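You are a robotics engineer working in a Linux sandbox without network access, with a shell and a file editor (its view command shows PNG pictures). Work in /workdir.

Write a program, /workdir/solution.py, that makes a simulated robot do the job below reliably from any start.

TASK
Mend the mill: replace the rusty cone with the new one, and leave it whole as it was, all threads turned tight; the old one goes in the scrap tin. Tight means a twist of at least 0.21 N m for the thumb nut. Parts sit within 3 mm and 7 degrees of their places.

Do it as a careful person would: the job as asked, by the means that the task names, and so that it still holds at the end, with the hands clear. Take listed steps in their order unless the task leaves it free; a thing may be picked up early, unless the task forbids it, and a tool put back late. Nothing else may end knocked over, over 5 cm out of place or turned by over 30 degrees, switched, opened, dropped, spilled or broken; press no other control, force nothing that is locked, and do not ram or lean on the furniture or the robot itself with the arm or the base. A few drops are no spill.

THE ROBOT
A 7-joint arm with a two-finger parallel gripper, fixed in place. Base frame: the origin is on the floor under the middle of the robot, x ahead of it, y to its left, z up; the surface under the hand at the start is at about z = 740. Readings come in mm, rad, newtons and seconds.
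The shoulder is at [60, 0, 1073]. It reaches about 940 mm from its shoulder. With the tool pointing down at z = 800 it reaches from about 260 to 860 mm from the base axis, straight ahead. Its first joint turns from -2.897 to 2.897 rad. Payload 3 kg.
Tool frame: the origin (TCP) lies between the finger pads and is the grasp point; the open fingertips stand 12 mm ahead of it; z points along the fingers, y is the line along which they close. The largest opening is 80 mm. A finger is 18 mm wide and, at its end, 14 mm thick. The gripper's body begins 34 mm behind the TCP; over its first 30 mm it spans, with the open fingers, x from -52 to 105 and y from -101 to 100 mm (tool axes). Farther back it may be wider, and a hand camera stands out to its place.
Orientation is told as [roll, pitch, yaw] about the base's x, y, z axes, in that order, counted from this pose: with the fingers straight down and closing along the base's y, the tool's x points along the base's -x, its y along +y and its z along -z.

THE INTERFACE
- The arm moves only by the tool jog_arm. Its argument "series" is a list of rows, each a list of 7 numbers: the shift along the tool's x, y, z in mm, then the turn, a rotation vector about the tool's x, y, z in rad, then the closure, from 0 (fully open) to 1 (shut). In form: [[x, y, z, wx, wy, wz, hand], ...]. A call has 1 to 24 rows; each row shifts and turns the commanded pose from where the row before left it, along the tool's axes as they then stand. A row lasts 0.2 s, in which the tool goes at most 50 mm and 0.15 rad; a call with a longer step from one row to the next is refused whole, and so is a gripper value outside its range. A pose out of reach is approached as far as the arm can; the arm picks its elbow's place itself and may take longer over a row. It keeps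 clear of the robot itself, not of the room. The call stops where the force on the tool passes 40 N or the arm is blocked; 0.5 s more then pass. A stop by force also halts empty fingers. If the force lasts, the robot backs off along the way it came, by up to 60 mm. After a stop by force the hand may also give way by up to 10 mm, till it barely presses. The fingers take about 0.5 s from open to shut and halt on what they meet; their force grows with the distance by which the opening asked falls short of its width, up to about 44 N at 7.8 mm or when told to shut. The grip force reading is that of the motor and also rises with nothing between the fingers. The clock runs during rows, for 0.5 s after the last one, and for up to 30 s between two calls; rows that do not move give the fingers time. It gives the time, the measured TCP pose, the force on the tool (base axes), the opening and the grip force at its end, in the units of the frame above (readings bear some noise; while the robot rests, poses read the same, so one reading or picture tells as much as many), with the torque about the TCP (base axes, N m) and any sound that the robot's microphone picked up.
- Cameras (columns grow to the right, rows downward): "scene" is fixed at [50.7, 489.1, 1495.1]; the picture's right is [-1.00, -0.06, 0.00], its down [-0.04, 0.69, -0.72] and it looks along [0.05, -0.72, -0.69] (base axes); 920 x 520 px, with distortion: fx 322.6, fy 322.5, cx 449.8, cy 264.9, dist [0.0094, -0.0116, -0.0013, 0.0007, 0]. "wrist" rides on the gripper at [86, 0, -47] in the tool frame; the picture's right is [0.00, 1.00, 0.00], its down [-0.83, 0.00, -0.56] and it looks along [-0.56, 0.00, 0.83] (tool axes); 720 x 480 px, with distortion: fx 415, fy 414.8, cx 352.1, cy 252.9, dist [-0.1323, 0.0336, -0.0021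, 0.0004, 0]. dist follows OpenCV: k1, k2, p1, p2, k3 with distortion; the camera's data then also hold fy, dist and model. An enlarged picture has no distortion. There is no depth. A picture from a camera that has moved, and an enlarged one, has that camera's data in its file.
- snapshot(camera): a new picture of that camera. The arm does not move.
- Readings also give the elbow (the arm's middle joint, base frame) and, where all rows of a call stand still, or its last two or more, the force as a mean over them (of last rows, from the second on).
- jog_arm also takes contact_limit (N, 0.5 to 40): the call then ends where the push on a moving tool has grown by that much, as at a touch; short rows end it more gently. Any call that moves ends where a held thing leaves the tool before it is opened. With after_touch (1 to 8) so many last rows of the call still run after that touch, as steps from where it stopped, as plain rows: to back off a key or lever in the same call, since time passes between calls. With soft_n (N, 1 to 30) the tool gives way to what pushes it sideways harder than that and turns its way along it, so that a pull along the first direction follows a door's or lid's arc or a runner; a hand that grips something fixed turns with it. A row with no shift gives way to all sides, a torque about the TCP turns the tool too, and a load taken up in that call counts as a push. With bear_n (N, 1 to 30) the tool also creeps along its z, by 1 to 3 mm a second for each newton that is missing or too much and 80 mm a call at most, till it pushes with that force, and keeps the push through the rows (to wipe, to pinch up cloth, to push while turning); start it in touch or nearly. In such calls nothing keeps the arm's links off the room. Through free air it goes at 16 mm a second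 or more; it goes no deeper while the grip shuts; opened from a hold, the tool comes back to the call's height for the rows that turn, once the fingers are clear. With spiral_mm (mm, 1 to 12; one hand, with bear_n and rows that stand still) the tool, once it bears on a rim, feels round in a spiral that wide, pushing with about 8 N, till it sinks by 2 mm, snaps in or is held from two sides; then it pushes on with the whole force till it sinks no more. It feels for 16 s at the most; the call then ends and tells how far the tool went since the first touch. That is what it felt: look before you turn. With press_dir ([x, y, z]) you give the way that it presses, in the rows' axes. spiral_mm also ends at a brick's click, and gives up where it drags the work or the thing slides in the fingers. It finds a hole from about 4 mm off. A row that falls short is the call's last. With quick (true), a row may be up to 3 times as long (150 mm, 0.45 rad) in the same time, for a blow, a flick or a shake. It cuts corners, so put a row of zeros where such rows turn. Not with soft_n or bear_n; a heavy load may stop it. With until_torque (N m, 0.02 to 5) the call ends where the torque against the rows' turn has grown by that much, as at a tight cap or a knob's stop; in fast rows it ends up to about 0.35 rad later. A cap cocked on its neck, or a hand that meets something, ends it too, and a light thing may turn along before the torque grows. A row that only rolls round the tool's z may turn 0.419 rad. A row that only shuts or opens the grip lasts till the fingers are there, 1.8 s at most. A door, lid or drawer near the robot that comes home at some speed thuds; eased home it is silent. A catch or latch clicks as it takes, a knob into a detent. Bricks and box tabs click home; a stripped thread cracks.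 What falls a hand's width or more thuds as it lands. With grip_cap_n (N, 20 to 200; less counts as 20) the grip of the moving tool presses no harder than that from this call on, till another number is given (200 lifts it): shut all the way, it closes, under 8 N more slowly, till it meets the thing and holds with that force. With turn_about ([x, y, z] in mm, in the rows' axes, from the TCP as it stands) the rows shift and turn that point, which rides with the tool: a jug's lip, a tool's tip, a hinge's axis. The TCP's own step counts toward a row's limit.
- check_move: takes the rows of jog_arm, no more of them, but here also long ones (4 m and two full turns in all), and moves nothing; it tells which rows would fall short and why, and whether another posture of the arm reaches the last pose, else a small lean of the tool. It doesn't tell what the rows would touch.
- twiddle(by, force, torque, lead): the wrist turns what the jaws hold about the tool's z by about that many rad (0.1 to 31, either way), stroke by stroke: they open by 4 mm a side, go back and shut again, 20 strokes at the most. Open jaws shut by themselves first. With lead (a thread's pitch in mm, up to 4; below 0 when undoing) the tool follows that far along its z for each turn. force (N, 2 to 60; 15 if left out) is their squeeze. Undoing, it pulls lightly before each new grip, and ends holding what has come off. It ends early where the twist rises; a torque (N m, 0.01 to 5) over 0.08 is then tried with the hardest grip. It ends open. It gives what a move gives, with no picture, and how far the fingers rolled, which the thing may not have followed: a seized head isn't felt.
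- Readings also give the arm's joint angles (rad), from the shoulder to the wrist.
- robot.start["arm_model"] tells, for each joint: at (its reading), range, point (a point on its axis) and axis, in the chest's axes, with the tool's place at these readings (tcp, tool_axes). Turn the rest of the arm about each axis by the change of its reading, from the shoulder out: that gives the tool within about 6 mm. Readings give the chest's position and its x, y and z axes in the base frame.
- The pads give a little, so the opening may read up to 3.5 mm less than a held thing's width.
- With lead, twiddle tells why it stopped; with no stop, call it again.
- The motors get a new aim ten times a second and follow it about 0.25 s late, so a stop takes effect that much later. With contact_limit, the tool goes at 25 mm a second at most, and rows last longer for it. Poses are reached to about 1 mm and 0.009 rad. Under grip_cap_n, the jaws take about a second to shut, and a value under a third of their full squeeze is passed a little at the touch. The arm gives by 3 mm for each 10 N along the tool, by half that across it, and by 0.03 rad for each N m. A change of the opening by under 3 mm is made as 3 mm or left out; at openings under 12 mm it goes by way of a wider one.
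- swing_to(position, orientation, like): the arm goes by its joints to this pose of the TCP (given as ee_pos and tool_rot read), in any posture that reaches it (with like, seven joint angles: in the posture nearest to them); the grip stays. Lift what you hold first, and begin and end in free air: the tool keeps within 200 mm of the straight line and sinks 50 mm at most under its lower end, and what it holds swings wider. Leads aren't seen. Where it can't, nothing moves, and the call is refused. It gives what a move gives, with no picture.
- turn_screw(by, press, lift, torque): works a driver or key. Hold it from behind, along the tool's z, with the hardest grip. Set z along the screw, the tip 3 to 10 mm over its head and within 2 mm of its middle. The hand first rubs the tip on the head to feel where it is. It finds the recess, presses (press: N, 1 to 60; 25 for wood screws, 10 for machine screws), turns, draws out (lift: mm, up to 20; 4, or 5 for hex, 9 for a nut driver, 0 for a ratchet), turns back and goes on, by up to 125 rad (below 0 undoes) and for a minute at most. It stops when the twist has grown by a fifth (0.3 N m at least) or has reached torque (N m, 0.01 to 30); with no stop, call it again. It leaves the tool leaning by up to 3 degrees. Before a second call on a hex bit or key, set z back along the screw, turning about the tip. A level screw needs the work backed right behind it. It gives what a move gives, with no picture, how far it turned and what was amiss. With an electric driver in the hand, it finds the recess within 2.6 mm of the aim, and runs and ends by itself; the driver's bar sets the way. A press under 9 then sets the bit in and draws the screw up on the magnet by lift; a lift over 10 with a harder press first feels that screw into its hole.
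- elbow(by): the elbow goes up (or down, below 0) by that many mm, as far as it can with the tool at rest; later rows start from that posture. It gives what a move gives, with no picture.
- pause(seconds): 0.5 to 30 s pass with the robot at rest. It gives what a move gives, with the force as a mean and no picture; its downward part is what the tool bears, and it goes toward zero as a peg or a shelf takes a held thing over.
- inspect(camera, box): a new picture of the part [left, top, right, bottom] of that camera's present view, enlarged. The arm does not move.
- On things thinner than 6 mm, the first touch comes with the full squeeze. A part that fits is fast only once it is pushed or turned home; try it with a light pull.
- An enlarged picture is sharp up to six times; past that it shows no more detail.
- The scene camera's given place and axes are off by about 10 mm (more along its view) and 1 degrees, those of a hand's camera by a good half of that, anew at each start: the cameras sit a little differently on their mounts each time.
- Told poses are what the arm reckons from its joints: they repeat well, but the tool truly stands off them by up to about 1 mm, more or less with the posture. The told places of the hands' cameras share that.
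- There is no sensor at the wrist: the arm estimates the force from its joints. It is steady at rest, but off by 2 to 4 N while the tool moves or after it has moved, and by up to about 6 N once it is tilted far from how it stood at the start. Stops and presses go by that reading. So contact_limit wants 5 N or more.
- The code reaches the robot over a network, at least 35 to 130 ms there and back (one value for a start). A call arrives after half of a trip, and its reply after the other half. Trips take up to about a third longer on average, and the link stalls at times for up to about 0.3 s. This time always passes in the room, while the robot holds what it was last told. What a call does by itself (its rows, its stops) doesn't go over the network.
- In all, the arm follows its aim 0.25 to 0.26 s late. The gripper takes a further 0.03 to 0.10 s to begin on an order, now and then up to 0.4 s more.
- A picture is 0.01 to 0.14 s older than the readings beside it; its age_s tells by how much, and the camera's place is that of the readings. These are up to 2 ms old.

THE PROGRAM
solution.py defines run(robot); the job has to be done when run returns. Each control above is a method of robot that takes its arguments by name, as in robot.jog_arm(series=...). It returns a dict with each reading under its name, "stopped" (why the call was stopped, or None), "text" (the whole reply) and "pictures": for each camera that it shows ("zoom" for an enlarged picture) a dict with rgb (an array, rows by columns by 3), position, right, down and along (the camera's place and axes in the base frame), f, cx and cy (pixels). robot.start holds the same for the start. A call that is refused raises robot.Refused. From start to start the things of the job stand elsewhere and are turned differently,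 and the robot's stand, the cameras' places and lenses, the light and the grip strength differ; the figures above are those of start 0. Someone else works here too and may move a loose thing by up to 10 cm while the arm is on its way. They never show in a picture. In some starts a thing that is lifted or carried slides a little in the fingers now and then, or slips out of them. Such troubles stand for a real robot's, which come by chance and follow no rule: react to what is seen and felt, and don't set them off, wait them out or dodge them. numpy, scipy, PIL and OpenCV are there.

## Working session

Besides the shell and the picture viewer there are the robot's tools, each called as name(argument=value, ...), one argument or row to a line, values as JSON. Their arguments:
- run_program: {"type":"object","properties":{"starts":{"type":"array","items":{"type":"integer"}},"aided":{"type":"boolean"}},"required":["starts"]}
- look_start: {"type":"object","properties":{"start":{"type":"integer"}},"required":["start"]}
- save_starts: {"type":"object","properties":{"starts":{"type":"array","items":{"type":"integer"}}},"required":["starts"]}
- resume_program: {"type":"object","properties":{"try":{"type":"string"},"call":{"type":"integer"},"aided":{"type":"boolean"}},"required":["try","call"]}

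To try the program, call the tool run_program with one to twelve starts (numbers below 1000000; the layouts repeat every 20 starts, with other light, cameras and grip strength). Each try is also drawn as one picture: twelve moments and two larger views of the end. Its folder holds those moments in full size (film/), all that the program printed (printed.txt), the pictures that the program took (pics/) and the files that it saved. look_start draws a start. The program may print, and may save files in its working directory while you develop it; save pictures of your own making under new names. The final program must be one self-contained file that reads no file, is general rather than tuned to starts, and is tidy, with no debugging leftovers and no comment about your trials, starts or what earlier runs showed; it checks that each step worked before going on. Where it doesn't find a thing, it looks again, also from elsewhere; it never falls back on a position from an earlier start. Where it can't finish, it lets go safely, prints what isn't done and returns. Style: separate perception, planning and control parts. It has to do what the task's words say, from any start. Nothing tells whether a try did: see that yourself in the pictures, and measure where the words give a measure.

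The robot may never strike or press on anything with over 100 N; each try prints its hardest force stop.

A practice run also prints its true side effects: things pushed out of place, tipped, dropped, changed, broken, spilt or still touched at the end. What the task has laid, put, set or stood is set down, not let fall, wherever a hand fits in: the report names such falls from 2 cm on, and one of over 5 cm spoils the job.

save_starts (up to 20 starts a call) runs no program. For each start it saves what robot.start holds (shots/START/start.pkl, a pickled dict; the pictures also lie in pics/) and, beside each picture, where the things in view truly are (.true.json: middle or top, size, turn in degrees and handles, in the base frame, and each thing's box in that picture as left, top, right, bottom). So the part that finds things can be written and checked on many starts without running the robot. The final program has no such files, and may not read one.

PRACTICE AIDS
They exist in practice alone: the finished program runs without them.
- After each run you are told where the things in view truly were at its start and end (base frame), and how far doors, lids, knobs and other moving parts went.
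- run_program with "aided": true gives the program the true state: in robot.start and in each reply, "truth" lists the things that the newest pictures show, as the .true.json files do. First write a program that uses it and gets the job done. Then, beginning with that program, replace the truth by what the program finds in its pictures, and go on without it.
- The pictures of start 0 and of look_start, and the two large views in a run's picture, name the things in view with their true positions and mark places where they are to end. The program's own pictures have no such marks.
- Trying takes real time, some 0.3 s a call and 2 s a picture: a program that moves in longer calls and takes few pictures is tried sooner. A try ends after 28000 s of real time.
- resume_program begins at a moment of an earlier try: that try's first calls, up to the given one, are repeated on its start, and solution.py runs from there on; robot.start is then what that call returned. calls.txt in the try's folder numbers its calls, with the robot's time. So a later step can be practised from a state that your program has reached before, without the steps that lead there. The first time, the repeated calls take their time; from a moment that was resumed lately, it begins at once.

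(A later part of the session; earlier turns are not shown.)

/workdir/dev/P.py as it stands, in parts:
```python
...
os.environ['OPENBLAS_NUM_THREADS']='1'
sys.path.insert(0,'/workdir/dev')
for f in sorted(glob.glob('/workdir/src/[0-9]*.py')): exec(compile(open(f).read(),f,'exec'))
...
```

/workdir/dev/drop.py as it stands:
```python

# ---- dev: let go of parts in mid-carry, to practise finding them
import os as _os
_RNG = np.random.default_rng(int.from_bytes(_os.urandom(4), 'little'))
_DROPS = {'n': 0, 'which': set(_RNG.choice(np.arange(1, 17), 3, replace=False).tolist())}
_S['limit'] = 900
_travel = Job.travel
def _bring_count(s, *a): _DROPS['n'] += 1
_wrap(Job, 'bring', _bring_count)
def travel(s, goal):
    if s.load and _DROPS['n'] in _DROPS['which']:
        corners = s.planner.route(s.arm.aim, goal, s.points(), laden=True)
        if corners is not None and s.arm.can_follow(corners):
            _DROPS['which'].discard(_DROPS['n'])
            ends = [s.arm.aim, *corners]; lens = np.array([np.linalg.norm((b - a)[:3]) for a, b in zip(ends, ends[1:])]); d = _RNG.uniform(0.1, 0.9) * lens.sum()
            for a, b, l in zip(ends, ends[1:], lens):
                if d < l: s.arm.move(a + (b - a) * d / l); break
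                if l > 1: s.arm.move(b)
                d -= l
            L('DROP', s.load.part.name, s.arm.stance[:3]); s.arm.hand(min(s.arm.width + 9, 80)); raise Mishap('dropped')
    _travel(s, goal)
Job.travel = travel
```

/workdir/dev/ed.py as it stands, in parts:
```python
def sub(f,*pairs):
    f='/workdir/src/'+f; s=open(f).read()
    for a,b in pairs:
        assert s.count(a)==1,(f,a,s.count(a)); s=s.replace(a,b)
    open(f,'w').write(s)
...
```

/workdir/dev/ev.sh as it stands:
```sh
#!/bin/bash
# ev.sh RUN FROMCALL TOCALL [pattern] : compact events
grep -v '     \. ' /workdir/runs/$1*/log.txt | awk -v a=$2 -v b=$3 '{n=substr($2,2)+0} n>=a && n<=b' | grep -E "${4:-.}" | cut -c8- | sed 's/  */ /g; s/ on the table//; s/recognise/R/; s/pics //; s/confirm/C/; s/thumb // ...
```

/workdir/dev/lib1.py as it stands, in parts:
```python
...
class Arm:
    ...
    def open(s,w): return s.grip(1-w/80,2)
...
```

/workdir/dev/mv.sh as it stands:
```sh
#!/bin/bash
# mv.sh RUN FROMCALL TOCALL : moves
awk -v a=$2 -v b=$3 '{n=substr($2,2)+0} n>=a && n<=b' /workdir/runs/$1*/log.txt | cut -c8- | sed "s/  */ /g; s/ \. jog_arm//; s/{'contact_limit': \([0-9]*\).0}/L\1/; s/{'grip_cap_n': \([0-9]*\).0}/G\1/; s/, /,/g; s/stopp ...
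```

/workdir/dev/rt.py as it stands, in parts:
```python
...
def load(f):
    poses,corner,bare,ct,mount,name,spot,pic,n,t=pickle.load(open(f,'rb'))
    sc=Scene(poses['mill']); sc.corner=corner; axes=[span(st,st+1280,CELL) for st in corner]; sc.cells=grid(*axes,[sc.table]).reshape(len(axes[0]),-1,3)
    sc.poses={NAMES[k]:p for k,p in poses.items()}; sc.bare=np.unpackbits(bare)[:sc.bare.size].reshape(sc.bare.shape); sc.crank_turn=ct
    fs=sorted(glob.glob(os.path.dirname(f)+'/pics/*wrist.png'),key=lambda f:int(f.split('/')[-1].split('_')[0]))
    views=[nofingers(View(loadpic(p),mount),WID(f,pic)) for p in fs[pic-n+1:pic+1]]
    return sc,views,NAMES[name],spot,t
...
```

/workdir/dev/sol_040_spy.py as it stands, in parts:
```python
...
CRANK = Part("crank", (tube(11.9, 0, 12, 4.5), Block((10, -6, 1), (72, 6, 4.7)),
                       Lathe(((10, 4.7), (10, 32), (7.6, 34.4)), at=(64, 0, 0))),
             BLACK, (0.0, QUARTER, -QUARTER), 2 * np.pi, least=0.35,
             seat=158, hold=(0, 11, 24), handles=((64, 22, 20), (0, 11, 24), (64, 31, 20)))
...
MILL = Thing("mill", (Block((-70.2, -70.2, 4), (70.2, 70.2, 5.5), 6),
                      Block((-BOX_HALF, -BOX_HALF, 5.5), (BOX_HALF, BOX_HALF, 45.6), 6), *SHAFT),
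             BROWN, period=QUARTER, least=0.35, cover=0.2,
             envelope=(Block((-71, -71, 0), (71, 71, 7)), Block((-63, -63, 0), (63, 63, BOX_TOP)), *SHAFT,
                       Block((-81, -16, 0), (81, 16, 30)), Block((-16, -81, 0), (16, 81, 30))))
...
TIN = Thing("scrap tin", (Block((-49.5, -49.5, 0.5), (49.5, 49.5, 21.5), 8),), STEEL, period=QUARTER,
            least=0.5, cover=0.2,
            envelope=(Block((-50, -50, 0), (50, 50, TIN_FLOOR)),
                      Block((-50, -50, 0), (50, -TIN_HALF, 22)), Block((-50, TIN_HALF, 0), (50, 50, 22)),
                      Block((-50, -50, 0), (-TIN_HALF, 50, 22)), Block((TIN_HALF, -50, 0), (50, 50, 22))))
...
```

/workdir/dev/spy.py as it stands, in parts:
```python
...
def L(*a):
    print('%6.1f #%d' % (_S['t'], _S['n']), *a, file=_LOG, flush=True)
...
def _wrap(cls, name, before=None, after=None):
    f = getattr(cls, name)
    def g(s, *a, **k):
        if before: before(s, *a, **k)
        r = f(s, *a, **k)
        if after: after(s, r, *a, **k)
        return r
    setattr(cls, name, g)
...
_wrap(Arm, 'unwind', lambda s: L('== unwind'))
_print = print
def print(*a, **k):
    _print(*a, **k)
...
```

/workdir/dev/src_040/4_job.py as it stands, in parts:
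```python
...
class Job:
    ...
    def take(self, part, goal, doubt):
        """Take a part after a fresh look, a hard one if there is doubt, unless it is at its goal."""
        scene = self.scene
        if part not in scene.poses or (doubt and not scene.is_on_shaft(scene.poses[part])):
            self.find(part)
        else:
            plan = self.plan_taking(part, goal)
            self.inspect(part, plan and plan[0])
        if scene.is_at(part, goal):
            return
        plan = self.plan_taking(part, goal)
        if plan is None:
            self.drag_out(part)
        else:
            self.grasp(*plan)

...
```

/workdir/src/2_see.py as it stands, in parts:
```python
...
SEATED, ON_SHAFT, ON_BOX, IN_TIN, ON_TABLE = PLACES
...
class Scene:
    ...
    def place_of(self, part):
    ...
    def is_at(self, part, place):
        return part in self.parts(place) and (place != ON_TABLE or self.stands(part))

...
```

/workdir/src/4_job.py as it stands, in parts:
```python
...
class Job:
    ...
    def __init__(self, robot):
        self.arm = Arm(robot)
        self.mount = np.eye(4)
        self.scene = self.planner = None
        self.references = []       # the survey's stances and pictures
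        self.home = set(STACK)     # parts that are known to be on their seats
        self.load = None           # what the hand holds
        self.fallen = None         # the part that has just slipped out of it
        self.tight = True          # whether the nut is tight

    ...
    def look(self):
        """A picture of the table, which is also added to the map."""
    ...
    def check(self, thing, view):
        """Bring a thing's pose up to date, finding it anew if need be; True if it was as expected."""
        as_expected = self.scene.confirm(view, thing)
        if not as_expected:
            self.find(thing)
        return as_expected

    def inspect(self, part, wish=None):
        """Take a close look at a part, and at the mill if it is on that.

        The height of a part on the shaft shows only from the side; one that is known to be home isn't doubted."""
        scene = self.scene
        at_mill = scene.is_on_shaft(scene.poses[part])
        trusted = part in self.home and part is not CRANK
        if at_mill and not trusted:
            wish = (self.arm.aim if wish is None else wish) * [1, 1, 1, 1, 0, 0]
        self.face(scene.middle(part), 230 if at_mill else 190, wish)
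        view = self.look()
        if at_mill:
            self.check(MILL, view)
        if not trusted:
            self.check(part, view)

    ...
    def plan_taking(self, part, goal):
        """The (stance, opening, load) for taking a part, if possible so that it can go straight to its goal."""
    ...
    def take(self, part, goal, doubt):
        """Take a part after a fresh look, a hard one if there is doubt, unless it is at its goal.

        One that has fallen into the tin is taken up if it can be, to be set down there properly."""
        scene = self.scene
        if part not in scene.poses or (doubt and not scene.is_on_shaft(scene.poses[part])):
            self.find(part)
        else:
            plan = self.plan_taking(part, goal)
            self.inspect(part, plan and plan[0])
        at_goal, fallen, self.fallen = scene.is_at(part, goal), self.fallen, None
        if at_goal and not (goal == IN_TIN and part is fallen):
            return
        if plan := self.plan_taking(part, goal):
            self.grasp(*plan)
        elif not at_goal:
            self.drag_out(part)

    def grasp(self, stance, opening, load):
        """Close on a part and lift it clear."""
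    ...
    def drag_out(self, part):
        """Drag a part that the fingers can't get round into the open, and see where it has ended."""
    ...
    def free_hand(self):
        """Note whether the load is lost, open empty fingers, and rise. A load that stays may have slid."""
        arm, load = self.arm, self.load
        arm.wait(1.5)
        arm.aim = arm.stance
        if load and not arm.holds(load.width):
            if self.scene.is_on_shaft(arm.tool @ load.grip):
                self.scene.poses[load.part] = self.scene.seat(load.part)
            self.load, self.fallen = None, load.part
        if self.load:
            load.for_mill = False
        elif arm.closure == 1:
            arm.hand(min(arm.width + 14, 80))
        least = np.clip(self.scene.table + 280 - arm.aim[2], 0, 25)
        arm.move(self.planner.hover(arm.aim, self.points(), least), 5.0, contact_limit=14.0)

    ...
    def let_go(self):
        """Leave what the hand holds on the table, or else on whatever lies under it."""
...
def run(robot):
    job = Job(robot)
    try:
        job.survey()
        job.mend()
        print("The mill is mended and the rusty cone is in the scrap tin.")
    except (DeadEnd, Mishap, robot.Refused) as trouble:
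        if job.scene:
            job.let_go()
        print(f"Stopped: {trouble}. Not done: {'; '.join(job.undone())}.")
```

View /workdir/v/a.png

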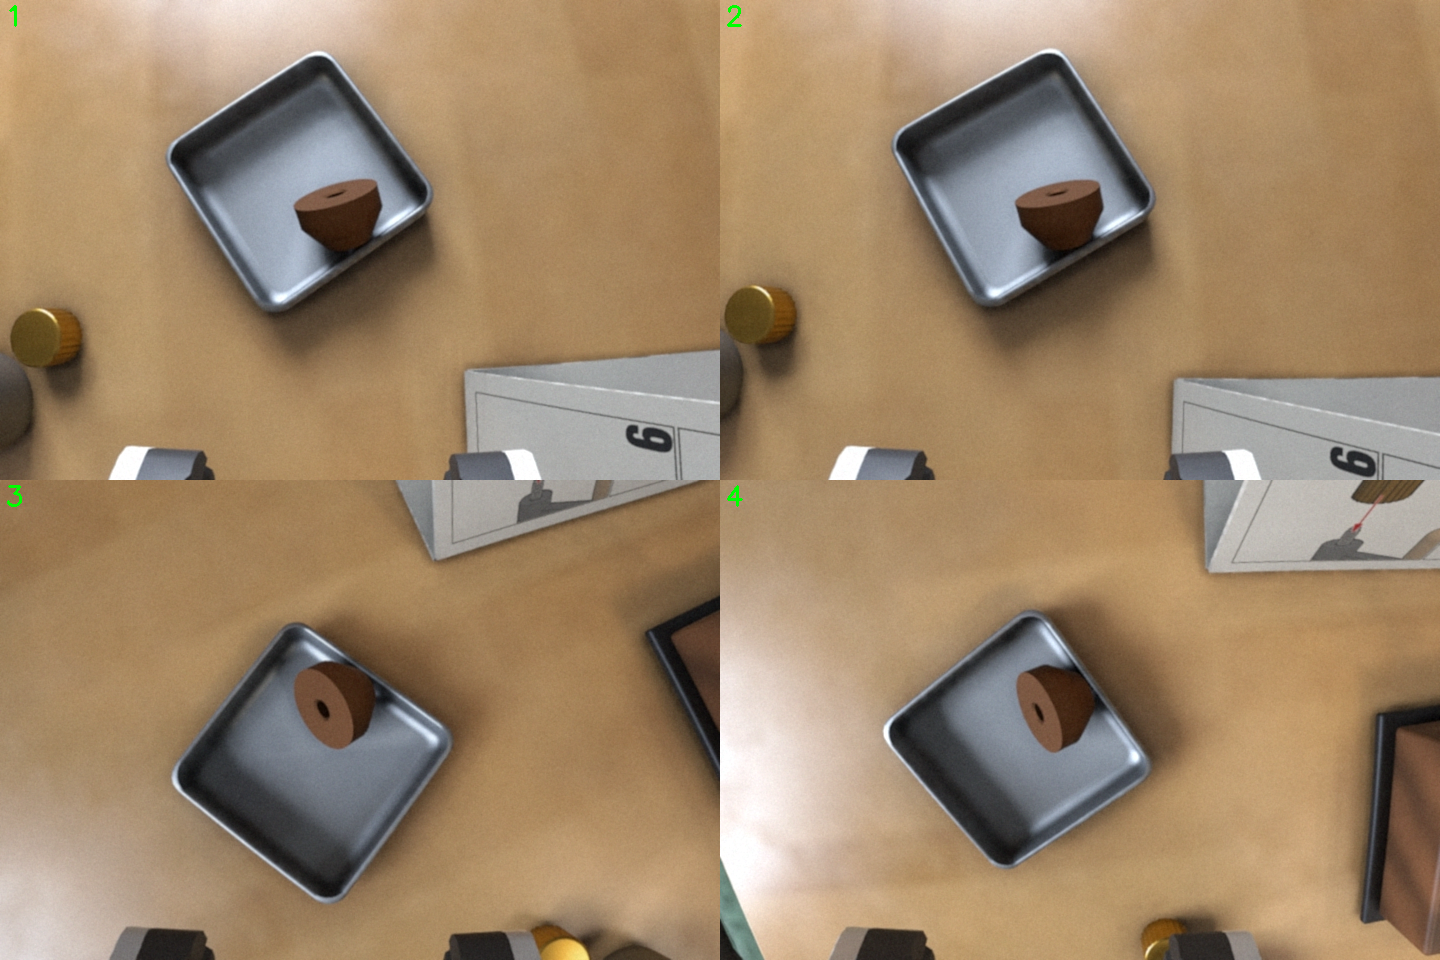

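```bash
cd /workdir/dev; cat > /tmp/e2.py <<'E'
import sys; sys.path.insert(0,'/workdir/dev')
from ed import *
sub('4_job.py',
('''        self.fallen = None         # the part that has just slipped out of it
''',''),
('''unless it is at its goal.

        One that has fallen into the tin is taken up if it can be, to be set down there properly."""''','''unless it is at its goal."""'''),
('''        at_goal, fallen, self.fallen = scene.is_at(part, goal), self.fallen, None
        if at_goal and not (goal == IN_TIN and part is fallen):
            return
        if plan := self.plan_taking(part, goal):
            self.grasp(*plan)
        elif not at_goal:
            self.drag_out(part)
''','''        if scene.is_at(part, goal):
            return
        if plan := self.plan_taking(part, goal):
            self.grasp(*plan)
        else:
            self.drag_out(part)
'''),
('self.load, self.fallen = None, load.part','self.load = None'),
('''and at the mill if it is on that.

        The height''','''and at the mill or the tin if that holds it.

        The height'''),
('''        trusted = part in self.home and part is not CRANK
''','''        holder = MILL if at_mill else TIN if scene.place_of(part) == IN_TIN else None
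        trusted = part in self.home and part is not CRANK
'''),
('''230 if at_mill else 190, wish)
        view = self.look()
        if at_mill:
            self.check(MILL, view)
''','''230 if holder else 190, wish)
        view = self.look()
        if holder:
            self.check(holder, view)
'''),
('''    except (DeadEnd, Mishap, robot.Refused) as trouble:
        if job.scene:
            job.let_go()
''','''    except Exception as trouble:       # whatever has gone wrong, the hand lets go safely
        if job.scene:
            with suppress(robot.Refused):
                job.let_go()
'''))
E
python3 /tmp/e2.py; cd ..; python3 - <<'E'
s=open('/workdir/dev/spy.py').read()
if '_let_go' not in s:
    s=s.replace("_print = print\n","_wrap(Job, 'let_go', lambda s: L('_let_go', _tb.format_exc()[-600:].replace('\\n', ' | ')))\n_print = print\n"); open('/workdir/dev/spy.py','w').write(s)
E
dev/mk.sh dev/spy.py dev/drop.py
```

```text
(no output)
```

run_program(
  starts=[0,1,3,4,5,6,8,9,11,12],
  aided=true,
)

```text
start 0: the program ran to its end; ended at 1519 s after 642 calls; force stops 0; side effects: none; picture: runs/044_start0/film.png
truly, at the start (base frame, mm): cone middle [734.0, 110.0, 752.0], turned 167.0 degrees; mill housing middle [660.0, 225.0, 814.0], turned -90.0 degrees; seed hopper middle [660.0, 225.0, 852.0], turned -90.0 degrees; hopper lid middle [660.0, 225.0, 886.0], turned -90.0 degrees; mill crank middle [660.0, 194.0, 915.0], turned -90.0 degrees; thumb nut middle [660.0, 225.0, 919.0], turned -90.0 degrees; scrap tin top [727.0, 442.0, 744.0], turned -88.0 degrees; pin cap middle [570.0, -153.0, 748.0], turned -90.0 degrees; red slider middle [605.0, 85.0, 753.0], turned -100.0 degrees; swivel cover middle [571.0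, -220.0, 752.0], turned -90.0 degrees; pin cap middle [640.0, -153.0, 748.0], turned -90.0 degrees; yellow slider middle [555.0, -295.0, 753.0], turned -90.0 degrees; pin cap middle [710.0, -153.0, 748.0], turned -90.0 degrees
truly, at the end (base frame, mm): mill housing middle [660.0, 225.0, 814.0], turned -90.0 degrees; seed hopper middle [660.0, 225.0, 852.0], turned -91.0 degrees; hopper lid middle [661.0, 225.0, 886.0], turned -88.0 degrees; mill crank middle [661.0, 195.0, 915.0], turned -91.0 degrees; thumb nut middle [660.0, 225.0, 919.0], turned -137.0 degrees; rusty cone middle [728.0, 444.0, 756.0], turned 149.0 degrees; scrap tin top [727.0, 442.0, 744.0], turned -88.0 degrees; poppy mill middle [655.0, 225.0, 832.0], turned -90.0 degrees; red slider middle [605.0, 85.0, 753.0], turned -100.0 degrees; mill leaflet middle [916.0, 90.0, 873.0], turned -97.0 degrees; scrap tin middle [727.0, 442.0, 751.0], turned -88.0 degrees; swivel cover middle [425.0, 385.0, 752.0], turned -92.0 degrees
Mishap: dropped.
Mishap: dropped.
Mishap: the fingers missed the new cone.
Mishap: dropped.
The mill is mended and the rusty cone is in the scrap tin.

start 1: the program ran to its end; ended at 1421 s after 610 calls; force stops 0; side effects: none; picture: runs/044_start1/film.png
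truly, at the start (base frame, mm): cone middle [783.0, 230.0, 752.0], turned 35.0 degrees; mill housing middle [660.0, 225.0, 814.0], turned -90.0 degrees; seed hopper middle [660.0, 225.0, 852.0], turned -90.0 degrees; hopper lid middle [660.0, 225.0, 886.0], turned -90.0 degrees; mill crank middle [660.0, 194.0, 915.0], turned -90.0 degrees; thumb nut middle [660.0, 225.0, 919.0], turned -90.0 degrees; scrap tin top [669.0, 493.0, 744.0], turned -83.0 degrees; swivel cover middle [425.0, 385.0, 752.0], turned -92.0 degrees
truly, at the end (base frame, mm): mill housing middle [660.0, 225.0, 814.0], turned -1.0 degrees; seed hopper middle [660.0, 225.0, 852.0], turned -90.0 degrees; hopper lid middle [660.0, 225.0, 886.0], turned -108.0 degrees; mill crank middle [660.0, 194.0, 915.0], turned -91.0 degrees; thumb nut middle [660.0, 225.0, 919.0], turned -133.0 degrees; rusty cone middle [670.0, 494.0, 756.0], turned -46.0 degrees; scrap tin top [669.0, 493.0, 744.0], turned -83.0 degrees; poppy mill middle [655.0, 225.0, 832.0], turned -90.0 degrees; red slider middle [605.0, 85.0, 753.0], turned -100.0 degrees; mill leaflet middle [942.0, 146.0, 873.0], turned -91.0 degrees; scrap tin middle [669.0, 493.0, 751.0], turned -83.0 degrees; swivel cover middle [425.0, 385.0, 752.0], turned -92.0 degrees
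Mishap: dropped.
Mishap: dropped.
Mishap: the fingers missed the new cone.
Mishap: dropped.
The mill is mended and the rusty cone is in the scrap tin.

start 3: the program ran to its end; ended at 1290 s after 508 calls; force stops 0; side effects: none; picture: runs/044_start3/film.png
truly, at the start (base frame, mm): cone middle [771.0, -103.0, 752.0], turned -159.0 degrees; mill housing middle [660.0, 125.0, 814.0], turned -90.0 degrees; seed hopper middle [660.0, 125.0, 852.0], turned -90.0 degrees; hopper lid middle [660.0, 125.0, 886.0], turned -90.0 degrees; mill crank middle [660.0, 94.0, 915.0], turned -90.0 degrees; thumb nut middle [660.0, 125.0, 919.0], turned -90.0 degrees; scrap tin top [719.0, 354.0, 744.0], turned -72.0 degrees; swivel cover middle [425.0, 285.0, 752.0], turned -92.0 degrees
truly, at the end (base frame, mm): mill housing middle [660.0, 125.0, 814.0], turned 0.0 degrees; seed hopper middle [660.0, 125.0, 852.0], turned -91.0 degrees; hopper lid middle [659.0, 125.0, 886.0], turned -93.0 degrees; mill crank middle [658.0, 94.0, 915.0], turned -93.0 degrees; thumb nut middle [659.0, 125.0, 919.0], turned 17.0 degrees; rusty cone middle [717.0, 356.0, 756.0], turned -61.0 degrees; scrap tin top [719.0, 354.0, 744.0], turned -72.0 degrees; poppy mill middle [654.0, 125.0, 832.0], turned -90.0 degrees; red slider middle [605.0, -15.0, 753.0], turned -100.0 degrees; mill leaflet middle [944.0, 25.0, 873.0], turned -90.0 degrees; scrap tin middle [719.0, 354.0, 751.0], turned -72.0 degrees; swivel cover middle [425.0, 285.0, 752.0], turned -92.0 degrees
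Mishap: dropped.
Mishap: dropped.
Mishap: dropped.
The mill is mended and the rusty cone is in the scrap tin.

start 4: the program ran to its end; ended at 1420 s after 576 calls; force stops 0; side effects: none; picture: runs/044_start4/film.png
truly, at the start (base frame, mm): cone middle [710.0, -20.0, 752.0], turned -101.0 degrees; mill housing middle [660.0, 125.0, 814.0], turned -90.0 degrees; seed hopper middle [660.0, 125.0, 852.0], turned -90.0 degrees; hopper lid middle [660.0, 125.0, 886.0], turned -90.0 degrees; mill crank middle [660.0, 94.0, 915.0], turned -90.0 degrees; thumb nut middle [660.0, 125.0, 919.0], turned -90.0 degrees; scrap tin top [720.0, 369.0, 744.0], turned -122.0 degrees; red slider middle [605.0, -15.0, 753.0], turned -100.0 degrees; poppy mill middle [655.0, 125.0, 832.0], turned -90.0 degrees
truly, at the end (base frame, mm): mill housing middle [659.0, 124.0, 814.0], turned -103.0 degrees; seed hopper middle [659.0, 124.0, 852.0], turned -88.0 degrees; hopper lid middle [659.0, 124.0, 886.0], turned -88.0 degrees; mill crank middle [659.0, 93.0, 915.0], turned -91.0 degrees; thumb nut middle [659.0, 124.0, 919.0], turned -140.0 degrees; rusty cone middle [720.0, 369.0, 756.0], turned -75.0 degrees; scrap tin top [720.0, 369.0, 744.0], turned -122.0 degrees; poppy mill middle [654.0, 124.0, 832.0], turned -90.0 degrees; mill leaflet middle [878.0, -37.0, 873.0], turned -97.0 degrees; red slider middle [605.0, -15.0, 753.0], turned -100.0 degrees; scrap tin middle [720.0, 369.0, 751.0], turned -122.0 degrees; swivel cover middle [425.0, 285.0, 752.0], turned -92.0 degrees
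Mishap: dropped.
Mishap: dropped.
Mishap: dropped.
The mill is mended and the rusty cone is in the scrap tin.

start 5: the program ran to its end; ended at 2145 s after 818 calls; force stops 0; side effects: none; picture: runs/044_start5/film.png
truly, at the start (base frame, mm): cone middle [710.0, 81.0, 752.0], turned -7.0 degrees; mill housing middle [660.0, 225.0, 814.0], turned -90.0 degrees; seed hopper middle [660.0, 225.0, 852.0], turned -90.0 degrees; hopper lid middle [660.0, 225.0, 886.0], turned -90.0 degrees; mill crank middle [660.0, 194.0, 915.0], turned -90.0 degrees; thumb nut middle [660.0, 225.0, 919.0], turned -90.0 degrees; scrap tin top [854.0, 392.0, 744.0], turned -94.0 degrees; swivel cover middle [425.0, 385.0, 752.0], turned -92.0 degrees
truly, at the end (base frame, mm): mill housing middle [660.0, 226.0, 814.0], turned -90.0 degrees; seed hopper middle [660.0, 226.0, 852.0], turned -94.0 degrees; hopper lid middle [660.0, 226.0, 886.0], turned -91.0 degrees; mill crank middle [660.0, 194.0, 915.0], turned -91.0 degrees; thumb nut middle [660.0, 225.0, 919.0], turned 162.0 degrees; rusty cone middle [835.0, 396.0, 756.0], turned -30.0 degrees; scrap tin top [854.0, 392.0, 744.0], turned -94.0 degrees; poppy mill middle [655.0, 225.0, 832.0], turned -90.0 degrees; red slider middle [605.0, 85.0, 753.0], turned -100.0 degrees; mill leaflet middle [876.0, 34.0, 873.0], turned -89.0 degrees; scrap tin middle [854.0, 392.0, 751.0], turned -94.0 degrees; swivel cover middle [425.0, 385.0, 752.0], turned -92.0 degrees
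Mishap: dropped.
Mishap: the arm was stopped in row 5: the held thing left the tool; the commanded pose is now the measured one.
Mishap: the arm was stopped in row 12: the held thing left the tool; the commanded pose is now the measured one.
Mishap: dropped.
Mishap: dropped.
Mishap: the crank touches down too early.
Mishap: the arm was stopped in row 4: the held thing left the tool; the commanded pose is now the measured one.
The mill is mended and the rusty cone is in the scrap tin.

start 6: the program ran to its end; ended at 1338 s after 542 calls; force stops 0; side effects: none; picture: runs/044_start6/film.png
truly, at the start (base frame, mm): cone middle [780.0, 154.0, 752.0], turned -159.0 degrees; mill housing middle [660.0, 325.0, 814.0], turned -90.0 degrees; seed hopper middle [660.0, 325.0, 852.0], turned -90.0 degrees; hopper lid middle [660.0, 325.0, 886.0], turned -90.0 degrees; mill crank middle [660.0, 294.0, 915.0], turned -90.0 degrees; thumb nut middle [660.0, 325.0, 919.0], turned -90.0 degrees; scrap tin top [714.0, 486.0, 744.0], turned -87.0 degrees; swivel cover middle [425.0, 485.0, 752.0], turned -92.0 degrees; poppy mill middle [655.0, 325.0, 832.0], turned -90.0 degrees; red slider middle [605.0, 185.0, 753.0], turned -100.0 degrees
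truly, at the end (base frame, mm): mill housing middle [660.0, 325.0, 814.0], turned -90.0 degrees; seed hopper middle [660.0, 325.0, 852.0], turned -100.0 degrees; hopper lid middle [660.0, 325.0, 886.0], turned -90.0 degrees; mill crank middle [660.0, 294.0, 915.0], turned -90.0 degrees; thumb nut middle [659.0, 325.0, 919.0], turned -133.0 degrees; rusty cone middle [703.0, 487.0, 756.0], turned -44.0 degrees; scrap tin top [714.0, 486.0, 744.0], turned -87.0 degrees; poppy mill middle [654.0, 325.0, 832.0], turned -90.0 degrees; mill leaflet middle [938.0, 295.0, 873.0], turned -90.0 degrees; red slider middle [605.0, 185.0, 753.0], turned -100.0 degrees; scrap tin middle [714.0, 486.0, 751.0], turned -87.0 degrees; swivel cover middle [425.0, 485.0, 752.0], turned -92.0 degrees
Mishap: dropped.
Mishap: dropped.
Mishap: dropped.
The mill is mended and the rusty cone is in the scrap tin.

start 8: the program ran to its end; ended at 1621 s after 702 calls; force stops 0; side effects: none; picture: runs/044_start8/film.png
truly, at the start (base frame, mm): cone middle [677.0, 92.0, 752.0], turned -28.0 degrees; mill housing middle [660.0, 225.0, 814.0], turned -90.0 degrees; seed hopper middle [660.0, 225.0, 852.0], turned -90.0 degrees; hopper lid middle [660.0, 225.0, 886.0], turned -90.0 degrees; mill crank middle [660.0, 194.0, 915.0], turned -90.0 degrees; thumb nut middle [660.0, 225.0, 919.0], turned -90.0 degrees; scrap tin top [709.0, 448.0, 744.0], turned -127.0 degrees; pin cap middle [570.0, -153.0, 748.0], turned -90.0 degrees; red slider middle [605.0, 85.0, 753.0], turned -100.0 degrees; pin cap middle [640.0, -153.0, 748.0], turned -90.0 degrees; swivel cover middle [571.0, -220.0, 752.0], turned -90.0 degrees
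truly, at the end (base frame, mm): mill housing middle [659.0, 225.0, 814.0], turned -1.0 degrees; seed hopper middle [660.0, 224.0, 852.0], turned -41.0 degrees; hopper lid middle [660.0, 225.0, 886.0], turned 14.0 degrees; mill crank middle [660.0, 195.0, 915.0], turned -92.0 degrees; thumb nut middle [660.0, 225.0, 919.0], turned 41.0 degrees; rusty cone middle [710.0, 448.0, 756.0], turned -108.0 degrees; scrap tin top [709.0, 448.0, 744.0], turned -127.0 degrees; poppy mill middle [655.0, 225.0, 832.0], turned -90.0 degrees; mill leaflet middle [873.0, 142.0, 873.0], turned -96.0 degrees; red slider middle [605.0, 85.0, 753.0], turned -100.0 degrees; scrap tin middle [709.0, 448.0, 751.0], turned -127.0 degrees; swivel cover middle [425.0, 385.0, 752.0], turned -92.0 degrees
Mishap: the arm was stopped in row 9: the held thing left the tool; the commanded pose is now the measured one.
Mishap: the arm was stopped in row 6: the held thing left the tool; the commanded pose is now the measured one.
Mishap: dropped.
Mishap: the arm was stopped in row 7: the held thing left the tool; the commanded pose is now the measured one.
Mishap: the fingers missed the hopper.
Mishap: dropped.
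Mishap: dropped.
The mill is mended and the rusty cone is in the scrap tin.

start 9: the program ran to its end; ended at 1623 s after 650 calls; force stops 0; side effects: none; picture: runs/044_start9/film.png
truly, at the start (base frame, mm): cone middle [667.0, -39.0, 752.0], turned -141.0 degrees; mill housing middle [660.0, 225.0, 814.0], turned -90.0 degrees; seed hopper middle [660.0, 225.0, 852.0], turned -90.0 degrees; hopper lid middle [660.0, 225.0, 886.0], turned -90.0 degrees; mill crank middle [660.0, 194.0, 915.0], turned -90.0 degrees; thumb nut middle [660.0, 225.0, 919.0], turned -90.0 degrees; scrap tin top [665.0, 452.0, 744.0], turned -114.0 degrees; pin cap middle [570.0, -153.0, 748.0], turned -90.0 degrees; swivel cover middle [571.0, -220.0, 752.0], turned -90.0 degrees
truly, at the end (base frame, mm): cone middle [667.0, -39.0, 752.0], turned -141.0 degrees; grinding ring middle [341.0, 186.0, 767.0], turned 150.0 degrees; mill housing middle [520.0, -15.0, 766.0], turned -105.0 degrees; feed worm middle [481.0, 303.0, 767.0], turned -90.0 degrees; seed hopper middle [481.0, 126.0, 768.0], turned -90.0 degrees; hopper lid middle [481.0, 487.0, 752.0], turned -91.0 degrees; mill crank middle [450.0, 254.0, 757.0], turned 19.0 degrees; thumb nut middle [540.0, 366.0, 749.0], turned 99.0 degrees; rusty cone middle [660.0, 225.0, 805.0], turned -90.0 degrees; scrap tin top [665.0, 452.0, 744.0], turned -114.0 degrees; swivel cover middle [425.0, 385.0, 752.0], turned -92.0 degrees; red slider middle [605.0, 85.0, 753.0], turned -100.0 degrees; poppy mill middle [655.0, 225.0, 832.0], turned -90.0 degrees
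Mishap: dropped.
Mishap: dropped.
Stopped: the grinding ring is not on the table. Not done: the rusty cone is not in the tin; the new cone is not seated; the grinding ring is not seated; the housing is not seated; the feed worm is not seated; the hopper is not seated; the lid is not seated; the crank is not seated; the thumb nut is not seated; the thumb nut is not tight.

start 11: the program ran to its end; ended at 1001 s after 324 calls; force stops 0; side effects: none; picture: runs/044_start11/film.png
truly, at the start (base frame, mm): cone middle [684.0, 62.0, 752.0], turned 69.0 degrees; mill housing middle [660.0, 225.0, 814.0], turned -90.0 degrees; seed hopper middle [660.0, 225.0, 852.0], turned -90.0 degrees; hopper lid middle [660.0, 225.0, 886.0], turned -90.0 degrees; mill crank middle [660.0, 194.0, 915.0], turned -90.0 degrees; thumb nut middle [660.0, 225.0, 919.0], turned -90.0 degrees; scrap tin top [671.0, 465.0, 744.0], turned -82.0 degrees; pin cap middle [570.0, -153.0, 748.0], turned -90.0 degrees; red slider middle [605.0, 85.0, 753.0], turned -100.0 degrees
truly, at the end (base frame, mm): cone middle [684.0, 62.0, 752.0], turned 69.0 degrees; mill housing middle [659.0, 225.0, 814.0], turned -90.0 degrees; feed worm middle [660.0, 224.0, 845.0], turned -90.0 degrees; seed hopper middle [562.0, 115.0, 769.0], turned -58.0 degrees; hopper lid middle [539.0, 365.0, 752.0], turned -90.0 degrees; mill crank middle [459.0, 505.0, 757.0], turned -30.0 degrees; thumb nut middle [499.0, 226.0, 749.0], turned -160.0 degrees; scrap tin top [671.0, 465.0, 744.0], turned -82.0 degrees; swivel cover middle [425.0, 385.0, 752.0], turned -92.0 degrees; scrap tin middle [671.0, 465.0, 751.0], turned -82.0 degrees; poppy mill middle [655.0, 225.0, 832.0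], turned -90.0 degrees; mill leaflet middle [883.0, 110.0, 873.0], turned -93.0 degrees
Mishap: dropped.
Mishap: dropped.
Stopped: the hopper was not found. Not done: the rusty cone is not in the tin; the new cone is not seated; the hopper is not seated; the lid is not seated; the crank is not seated; the thumb nut is not seated; the thumb nut is not tight.

start 12: the program ran to its end; ended at 1675 s after 713 calls; force stops 2, the hardest at 40 N; side effects: none; picture: runs/044_start12/film.png
truly, at the start (base frame, mm): cone middle [826.0, 128.0, 752.0], turned -168.0 degrees; mill housing middle [710.0, 125.0, 814.0], turned -90.0 degrees; seed hopper middle [710.0, 125.0, 852.0], turned -90.0 degrees; hopper lid middle [710.0, 125.0, 886.0], turned -90.0 degrees; mill crank middle [710.0, 94.0, 915.0], turned -90.0 degrees; thumb nut middle [710.0, 125.0, 919.0], turned -90.0 degrees; scrap tin top [696.0, 383.0, 744.0], turned -78.0 degrees
truly, at the end (base frame, mm): mill housing middle [710.0, 124.0, 814.0], turned -91.0 degrees; feed worm middle [562.0, -3.0, 750.0], turned 159.0 degrees; seed hopper middle [464.0, -16.0, 768.0], turned 68.0 degrees; hopper lid middle [530.0, 185.0, 752.0], turned -77.0 degrees; mill crank middle [710.0, -134.0, 757.0], turned -91.0 degrees; thumb nut middle [610.0, 265.0, 749.0], turned -67.0 degrees; rusty cone middle [698.0, 384.0, 756.0], turned -45.0 degrees; scrap tin top [696.0, 383.0, 744.0], turned -78.0 degrees; red slider middle [655.0, -15.0, 753.0], turned -100.0 degrees; poppy mill middle [705.0, 125.0, 832.0], turned -90.0 degrees; swivel cover middle [475.0, 285.0, 752.0], turned -92.0 degrees; yellow slider middle [605.0, -395.0, 753.0], turned -90.0 degrees; mill leaflet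 middle [970.0, -10.0, 873.0], turned -90.0 degrees; swivel cover middle [829.0, -320.0, 752.0], turned -90.0 degrees; scrap tin middle [696.0, 383.0, 751.0], turned -78.0 degrees
Mishap: dropped.
Mishap: the arm was stopped in row 5: the force on the tool changed by as much as was asked; the commanded pose now lies on the row's line, as far along as the tool got.
Mishap: the arm was stopped in row 5: the force on the tool changed by as much as was asked; the commanded pose now lies on the row's line, as far along as the tool got.
Mishap: the fingers missed the feed worm.
Mishap: the arm was stopped in row 9: the force on the tool passed its limit at 40 N (the readings are from after the stop); the commanded pose is now the measured one.
Mishap: the arm was stopped in row 8: the force on the tool changed by as much as was asked; the commanded pose now lies on the row's line, as far along as the tool got.
Mishap: the arm was stopped in row 10: the force on the tool changed by as much as was asked; the commanded pose now lies on the row's line, as far along as the tool got.
Mishap: the arm was stopped in row 7: the force on the tool changed by as much as was asked; the commanded pose now lies on the row's line, as far along as the tool got.
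Stopped: the feed worm is not seated. Not done: the feed worm is not seated; the hopper is not seated; the lid is not seated; the crank is not seated; the thumb nut is not seated; the thumb nut is not tight.
```

```bash
cd /workdir; grep -n 'DROP' runs/044_start{9,11,12}/log.txt | cut -c10-120; n=$(grep DROP runs/044_start9/log.txt | tail -1 | sed 's/.*#\([0-9]*\).*/\1/'); W=180 dev/ev.sh 044_start9 $n $((n+150)) 'grasp|R |lower|cost|PRINT|recognise'
```

```text
start9/log.txt:58: 324.6 #69 DROP crank [588.  398.9 894.9]
start9/log.txt:199: 606.3 #211 DROP grinding ring [596.3 212.4 952.6]
start11/log.txt:41: 318.0 #54 DROP thumb nut [627.9 268.2 927.5]
start11/log.txt:139: 490.6 #155 DROP hopper [520.5 147.6 861.5]
start12/log.txt:123: 415.0 #131 DROP feed worm [589.8  59.5 920. ]
#212 PRINT dropped.
#231 R grinding ring False 30 4 true [481.0, 205.0, 753.0] 180 -107.0
#248 R grinding ring True 35 4 true [481.0, 205.0, 753.0] 180 -107.0 sup [80. 70. 80. 77.] w 272 [481.9 206.6 752.9] err [0.8 1.6 -0.1] tilt 180/180
#248 taking cost grinding ring False 8.8
#248 grasp grinding ring any [481.8 206.6 752.9] [90. 15. 0.] 72
#262 lower grinding ring 0.5
#276 R grinding ring True 39 4 true [340.0, 285.0, 768.0] 136 -82.0 sup [83. 90. 83. 82.] w 615 [334.2 310.1 752.9] err [-5.9 25.1 -15.1] tilt 136/180 yaw -82.0/0 OLD
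#276 taking cost grinding ring False 5.5
#279 taking cost grinding ring False 5.4
#279 grasp grinding ring any [333.9 310. 752.9] [195. -20. 0.] 72
#294 lower grinding ring -0.6
#309 R grinding ring True 44 4 true [368.0, 154.0, 766.0] 90 -180.0 sup [60. 58. 62. 53.] w 249 [368.4 154.8 766.8] err [0.4 0.9 0.8] tilt 90/90
#309 taking cost grinding ring False 4.8
#312 taking cost grinding ring False 4.3
#312 grasp grinding ring any [368.6 168.1 766.8] [90.2 30. 0. ] 72
#325 lower grinding ring -0.7
#339 R grinding ring True 49 4 true [345.0, -25.0, 767.0] 90 164.0 sup [63. 58. 73. 71.] w 350 [345.7 -24.6 766.8] err [0.7 0.4 -0.2] tilt 90/90
#342 grasp grinding ring any [345.7 -23.5 766.8] [74.4 58. 0. ] 72
#356 lower grinding ring 1.0
```

```bash
cd /workdir; n=$(grep DROP runs/044_start11/log.txt | tail -1 | sed 's/.*#\([0-9]*\).*/\1/'); W=170 dev/ev.sh 044_start11 $n $((n+250)) | head -30; echo; n=$(grep DROP runs/044_start12/log.txt | tail -1 | sed 's/.*#\([0-9]*\).*/\1/'); W=170 dev/ev.sh 044_start12 $n 800 'grasp|lower|cost|PRINT|recognise|drag' | sed 's/the arm was stopped in //; s/the force on the tool changed.*/TOUCH/' | head -60
```

```text
#155 DROP hopper [520.5 147.6 861.5]
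#156 PRINT dropped.
#156 == free_hand
#158 == take hopper True
#158 == find hopper
#170 R hopper False 24 4 true [562.0, 115.0, 769.0] 77 -58.0
#173 changes hopper pic 28 ref 3 [(569, 117, 767), (474, 432, 767)] true [562.0, 115.0, 769.0]
#185 R hopper False 29 4 true [562.0, 115.0, 769.0] 77 -58.0
#200 R hopper False 33 4 true [562.0, 115.0, 769.0] 77 -58.0
#204 changes hopper pic 37 ref 1 [(568, 116, 767), (472, 443, 767)] true [562.0, 115.0, 769.0]
#207 changes hopper pic 38 ref 9 [(568, 114, 767)] true [562.0, 115.0, 769.0]
#211 changes hopper pic 39 ref 5 [(565, 114, 767)] true [562.0, 115.0, 769.0]
#215 changes hopper pic 40 ref 8 [(566, 114, 767), (690, 437, 767)] true [562.0, 115.0, 769.0]
#230 R hopper False 41 4 true [562.0, 115.0, 769.0] 77 -58.0
#233 changes hopper pic 45 ref 7 [(566, 112, 767), (505, 428, 767)] true [562.0, 115.0, 769.0]
#245 R hopper False 46 4 true [562.0, 115.0, 769.0] 77 -58.0
#250 changes hopper pic 50 ref 4 [(564, 114, 767)] true [562.0, 115.0, 769.0]
#253 changes hopper pic 51 ref 2 [(570, 116, 767)] true [562.0, 115.0, 769.0]
#256 changes hopper pic 52 ref 6 [(565, 114, 767), (487, 441, 767)] true [562.0, 115.0, 769.0]
#268 R hopper False 53 4 true [562.0, 115.0, 769.0] 77 -58.0
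#281 R hopper False 57 4 true [562.0, 115.0, 769.0] 77 -58.0
#294 R hopper False 61 4 true [562.0, 115.0, 769.0] 77 -58.0
#307 R hopper False 65 4 true [562.0, 115.0, 769.0] 77 -58.0
#322 R hopper False 69 4 true [562.0, 115.0, 769.0] 77 -58.0
#322 _let_go 026, in g | r = f(s, *a, **k) | File "solution.py", line 2026, in g | r = f(s, *a, **k) | File "solution.py", line 2026, in g | r = f(s, *a, **k) | File "sol
#322 == free_hand
#324 PRINT Stopped: the hopper was not found. Not done: the rusty cone is not in the tin; the new cone is not seated; the hopper is not seated; the lid is not seated; the
#324 cpu 503.692585807

#132 PRINT dropped.
#146 R feed worm True 19 4 true [587.0, 59.0, 767.0] 0 -97.0 sup [78. 81. 81. 66.] w 400 [587. 58.8 767.8] err [0. -0.2 0.8] tilt 0/0
#149 grasp housing mill [709.9 125.1 841.3] [120. 42. 0.] 56
#163 lower housing 0.3
#172 grasp grinding ring mill [710. 124.9 825.8] [105. 42. 0.] 72
#185 lower grinding ring -0.1
#193 grasp rusty cone mill [710. 124.9 809.3] [105. 42. 5.7] 58
#211 lower rusty cone 1.3
#216 taking cost new cone True inf
#216 taking cost new cone False 4.2
#219 taking cost new cone True inf
#219 grasp new cone any [825.1 128.7 754.3] [-15. 4. 0.] 58
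#234 lower new cone -0.3
#248 R new cone True 31 4 true [551.0, 365.0, 752.0] 0 -168.0 sup [49. 65. 64. 56.] w 282 [551.2 364.5 752.4] err [0.2 -0.5 0.3] tilt 0/0
#251 grasp new cone mill [551. 365. 756.3] [120. 42. 0.] 58
#271 lower new cone 4.1
#280 grasp grinding ring mill [429.9 104. 772.8] [105.5 42. 0. ] 72
#298 lower grinding ring 0.1
#307 grasp housing mill [551.3 -96.2 793.3] [105.1 42. 0. ] 56
#324 lower housing 0.5
#329 taking cost feed worm True inf
#329 taking cost feed worm False inf
#332 taking cost feed worm True inf
#332 taking cost feed worm False inf
#332 == drag_out feed worm
#359 R feed worm True 45 4 true [601.0, 93.0, 750.0] 90 -22.0 sup [38. 31. 43. 40.] w 79 [601. 93.5 750.3] err [-0. 0.5 0.3] tilt 90/90
#359 taking cost feed worm False inf
#362 taking cost feed worm False inf
#362 == drag_out feed worm
#386 R feed worm False 50 4 true [599.0, 100.0, 750.0] 90 -23.0
#405 R feed worm True 55 4 true [599.0, 100.0, 750.0] 90 -23.0 sup [35. 36. 39. 32.] w 71 [599.1 100.6 750.3] err [0.1 0.6 0.3] tilt 90/90
#405 taking cost feed worm False inf
#408 taking cost feed worm False inf
#408 == drag_out feed worm
#436 R feed worm True 60 4 true [592.0, 107.0, 750.0] 90 157.0 sup [34. 40. 47. 38.] w 89 [592.3 106.7 750.3] err [0.3 -0.3 0.3] tilt 90/90
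#436 taking cost feed worm False 8.0
#441 taking cost feed worm False 7.5
#441 grasp feed worm any [589.9 100.8 750.8] [67.4 0. 0. ] 38
#455 lower feed worm 2.5
#470 R feed worm True 65 4 true [550.0, -51.0, 750.0] 90 172.0 sup [39. 42. 44. 38.] w 99 [550.3 -50.8 750.3] err [0.3 0.2 0.3] tilt 90/90
#470 taking cost feed worm False 4.7
#474 grasp feed worm any [552. -44.1 752. ] [-98.5 8. 0. ] 38
#478 PRINT row 5: TOUCH
#492 R feed worm True 70 4 true [550.0, -51.0, 750.0] 90 172.0 sup [42. 39. 47. 40.] w 106 [550.8 -50.6 750.3] err [0.8 0.4 0.3] tilt 90/90
#492 taking cost feed worm False 5.3
#492 grasp feed worm any [551.7 -44.2 752.3] [81.6 -10. 0. ] 38
#496 PRINT row 5: TOUCH
#510 R feed worm True 74 4 true [550.0, -51.0, 750.0] 90 172.0 sup [43. 39. 41. 39.] w 106 [550.5 -50.6 750.3] err [0.5 0.4 0.3] tilt 90/90
#510 taking cost feed worm False 6.0
#510 grasp feed worm any [551.4 -44.2 754.5] [-98. 42. 0.] 38
#522 lower feed worm 0.1
#536 R feed worm True 78 4 true [550.0, -54.0, 750.0] 90 172.0 sup [44. 39. 45. 40.] w 103 [549.8 -53.2 750.3] err [-0.2 0.8 0.3] tilt 90/90
#536 taking cost feed worm False 5.8
#541 taking cost feed worm False 4.8
#541 grasp feed worm any [551.1 -46.8 754.5] [-96.6 42. 0. ] 38
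#552 lower feed worm 0.1
#566 R feed worm True 83 4 true [550.0, -55.0, 750.0] 90 174.0 sup [44. 40. 47. 40.] w 106 [549.6 -54.7 750.3] err [-0.4 0.3 0.3] tilt 90/90
#566 taking cost feed worm False 5.8
#570 taking cost feed worm False 4.5
#570 grasp feed worm any [553.6 -60.2 754.1] [-96.2 30. 0. ] 38
```

```bash
cd /workdir; W=150 dev/ev.sh 044_start9 340 700 'grasp|lower|PRINT|recognise' | sed 's/grinding //; s/sup \[[^]]*\] w [0-9]*//; s/err.*tilt/tilt/' | head -24; W=150 dev/mv.sh 044_start9 312 327;  W=150 dev/mv.sh 044_start9 342 358
```

```text
#342 grasp ring any [345.7 -23.5 766.8] [74.4 58. 0. ] 72
#356 lower ring 1.0
#370 R ring True 54 4 true [340.0, 286.0, 754.0] 178 175.0  [340.5 287.5 752.9] tilt 178/180 ya
#373 grasp ring any [340.9 287.4 753.6] [120. -30. 0.] 72
#387 lower ring -1.0
#401 R ring True 59 4 true [341.0, 187.0, 767.0] 90 150.0  [340.9 187.2 766.8] tilt 90/90
#404 grasp ring any [341.3 187.9 766.8] [60.6 58. 0. ] 72
#417 lower ring 1.1
#431 R ring True 64 4 true [340.0, 286.0, 753.0] 180 174.0  [340.2 286.4 752.9] tilt 180/180
#434 grasp ring any [340.3 287.1 753.6] [120. -30. 0.] 72
#448 lower ring -1.1
#463 R ring True 69 4 true [344.0, 184.0, 767.0] 90 150.0  [344.8 184.5 766.8] tilt 90/90
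#466 grasp ring any [351.4 197. 766.8] [60. 50. 0.] 72
#480 lower ring -3.1
#495 R ring True 74 4 true [339.0, 286.0, 753.0] 179 -166.0  [339.4 287.5 752.9] tilt 179/180 y
#498 grasp ring any [339.5 287.7 753.6] [120. -30. 0.] 72
#512 lower ring -0.7
#526 R ring True 79 4 true [339.0, 187.0, 767.0] 90 150.0  [339.8 187.6 766.8] tilt 90/90
#529 grasp ring any [340. 188.3 766.8] [60.1 58. 0. ] 72
#542 lower ring 1.3
#556 R ring True 84 4 true [339.0, 286.0, 753.0] 180 -169.0  [339.7 286.9 752.9] tilt 180/180
#559 grasp ring any [339.8 287.3 753.6] [120. -30. 0.] 72
#573 lower ring -0.9
#587 R ring True 89 4 true [334.0, 189.0, 766.0] 90 150.0  [334.8 189.7 766.8] tilt 90/90
#312 confirm grinding ring True pic 48 [368.6 168.1 766.8] sup 0.57 on the table err [0.7 1.1 0.8] tilt 90/90 yaw -180.0/0
#312 taking cost grinding ring False 4.3
#312 grasp grinding ring any [368.6 168.1 766.8] [90.2 30. 0. ] 72
#313 2 G200 [367.8,207.3,873.6] [0.004,0.522,1.578] F [0.2,-1.4,0.5] w 71.8 g 0.0 q3 0.2 elb 1384
#315 4 [367.9,169.0,810.0] [0.004,0.522,1.578] F [-0.4,-1.1,-0.3] w 71.8 g 0.0 q3 0.1 elb 1368
#316 8 L9 [368.1,169.2,776.3] [0.004,0.522,1.578] F [0.4,-0.5,1.6] w 71.8 g 0.0 q3 0.1 elb 1350
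#317 4 L9 [369.0,169.4,769.6] [0.004,0.522,1.578] F [-0.6,-2.2,0.4] w 71.8 g 0.1 q3 0.1 elb 1346
#318 2 G30 [369.0,169.4,769.5] [-0.007,0.522,1.564] F [-0.9,-1.4,0.9] w 52.7 g 31.1 q3 0.1 elb 1346
#319 6 L14 [368.5,169.1,794.0] [-0.007,0.522,1.564] F [0.0,-0.5,-3.7] w 52.7 g 31.0 q3 0.1 elb 1360
#319 == set_down on the table
#321 2 [368.5,169.7,808.8] [0.002,0.526,1.568] F [0.2,-1.6,-3.1] w 52.7 g 30.3 q3 0.1 elb 1367
#322 5 [365.1,56.6,808.3] [-0.007,0.85,1.391] F [-0.6,-1.4,-1.7] w 52.7 g 30.8 q3 -0.0 elb 1358
#323 3 [363.4,-0.5,790.3] [-0.001,1.012,1.308] F [-1.4,-1.1,-2.7] w 52.7 g 30.8 q3 -0.1 elb 1335
#324 5 L8 [363.6,-0.6,774.6] [-0.002,1.011,1.309] F [-0.3,-2.9,0.2] w 52.7 g 30.5 q3 -0.1 elb 1325
#325 13 L6 [363.6,-0.2,764.8] [-0.003,1.012,1.307] F [-2.0,-1.9,1.5] w 52.7 g 30.3 row 11: TOUCH
#325 lower grinding ring -0.7
#326 2 G200 [363.6,-0.2,764.8] [-0.001,1.012,1.307] F [-1.8,-2.5,1.1] w 66.8 g 0.1 q3 -0.1 elb 1318
#327 12 L14 [363.5,-0.5,817.0] [-0.001,1.011,1.308] F [-1.0,-2.0,-1.2] w 66.8 g 0.1 q3 -0.1 elb 1352
#327 == find grinding ring
#342 confirm grinding ring True pic 53 [342.2 -36. 766.8] sup 0.60 on the table err [ 0.7 1.5 -0.2] tilt 90/90 yaw 164.0/164
#342 grasp grinding ring any [345.7 -23.5 766.8] [74.4 58. 0. ] 72
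#343 2 G200 [371.5,68.4,835.6] [0.002,1.014,1.302] F [-0.8,-1.9,1.2] w 71.8 g 0.0 q3 0.0 elb 1350
#345 5 [346.0,-21.4,811.4] [0.0,1.014,1.302] F [1.3,-0.9,0.9] w 71.8 g 0.0 q3 -0.1 elb 1354
#346 9 L9 [346.5,-21.3,775.4] [0.0,1.014,1.302] F [-0.5,-2.2,1.8] w 71.8 g 0.0 q3 -0.1 elb 1330
#347 4 L9 [346.2,-21.0,768.4] [0.0,1.014,1.293] F [-0.1,-1.5,2.1] w 71.8 g 0.1 q3 -0.1 elb 1325
#348 2 G30 [346.3,-20.9,768.4] [0.0,1.014,1.293] F [0.0,-1.4,2.5] w 52.9 g 27.3 q3 -0.1 elb 1325
#349 6 L14 [345.7,-21.3,792.7] [0.0,1.014,1.293] F [0.3,-2.0,-3.4] w 52.9 g 27.2 q3 -0.1 elb 1342
#349 == set_down on the table
#351 2 [346.1,-21.7,816.7] [0.0,1.014,1.293] F [0.3,-2.0,-2.7] w 52.9 g 27.8 q3 -0.1 elb 1357
#352 8 [393.5,132.8,818.3] [0.002,0.248,1.684] F [0.2,-1.5,-2.8] w 52.9 g 27.5 q3 0.0 elb 1380
#353 8 [342.5,284.2,781.1] [-0.003,-0.519,2.078] F [-0.1,-1.2,-1.8] w 52.9 g 27.8 q3 1.0 elb 1312
#354 . elbow 0 {'by': 37.278436008100016} [342.0,284.8,781.0] [-0.003,-0.519,2.078] F [0.4,-1.2,-2.4] w 52.9 g 27.5 q3 0.6 elb 1345
#355 5 L8 [341.7,285.0,765.3] [-0.003,-0.519,2.078] F [0.4,-1.0,-1.0] w 52.9 g 27.8 q3 0.6 elb 1333
#356 13 L6 [341.6,285.0,757.3] [-0.002,-0.519,2.078] F [-0.8,-1.6,-1.9] w 52.9 g 27.6 row 8: TOUCH
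#356 lower grinding ring 1.0
#357 2 G200 [341.7,284.8,757.4] [-0.003,-0.519,2.078] F [-0.7,-1.3,0.3] w 67.0 g 0.1 q3 0.6 elb 1327
#358 9 L14 [341.6,284.9,795.8] [-0.003,-0.519,2.078] F [-0.9,-1.3,-0.7] w 67.0 g 0.1 q3 0.6 elb 1355
#358 == find grinding ring
```

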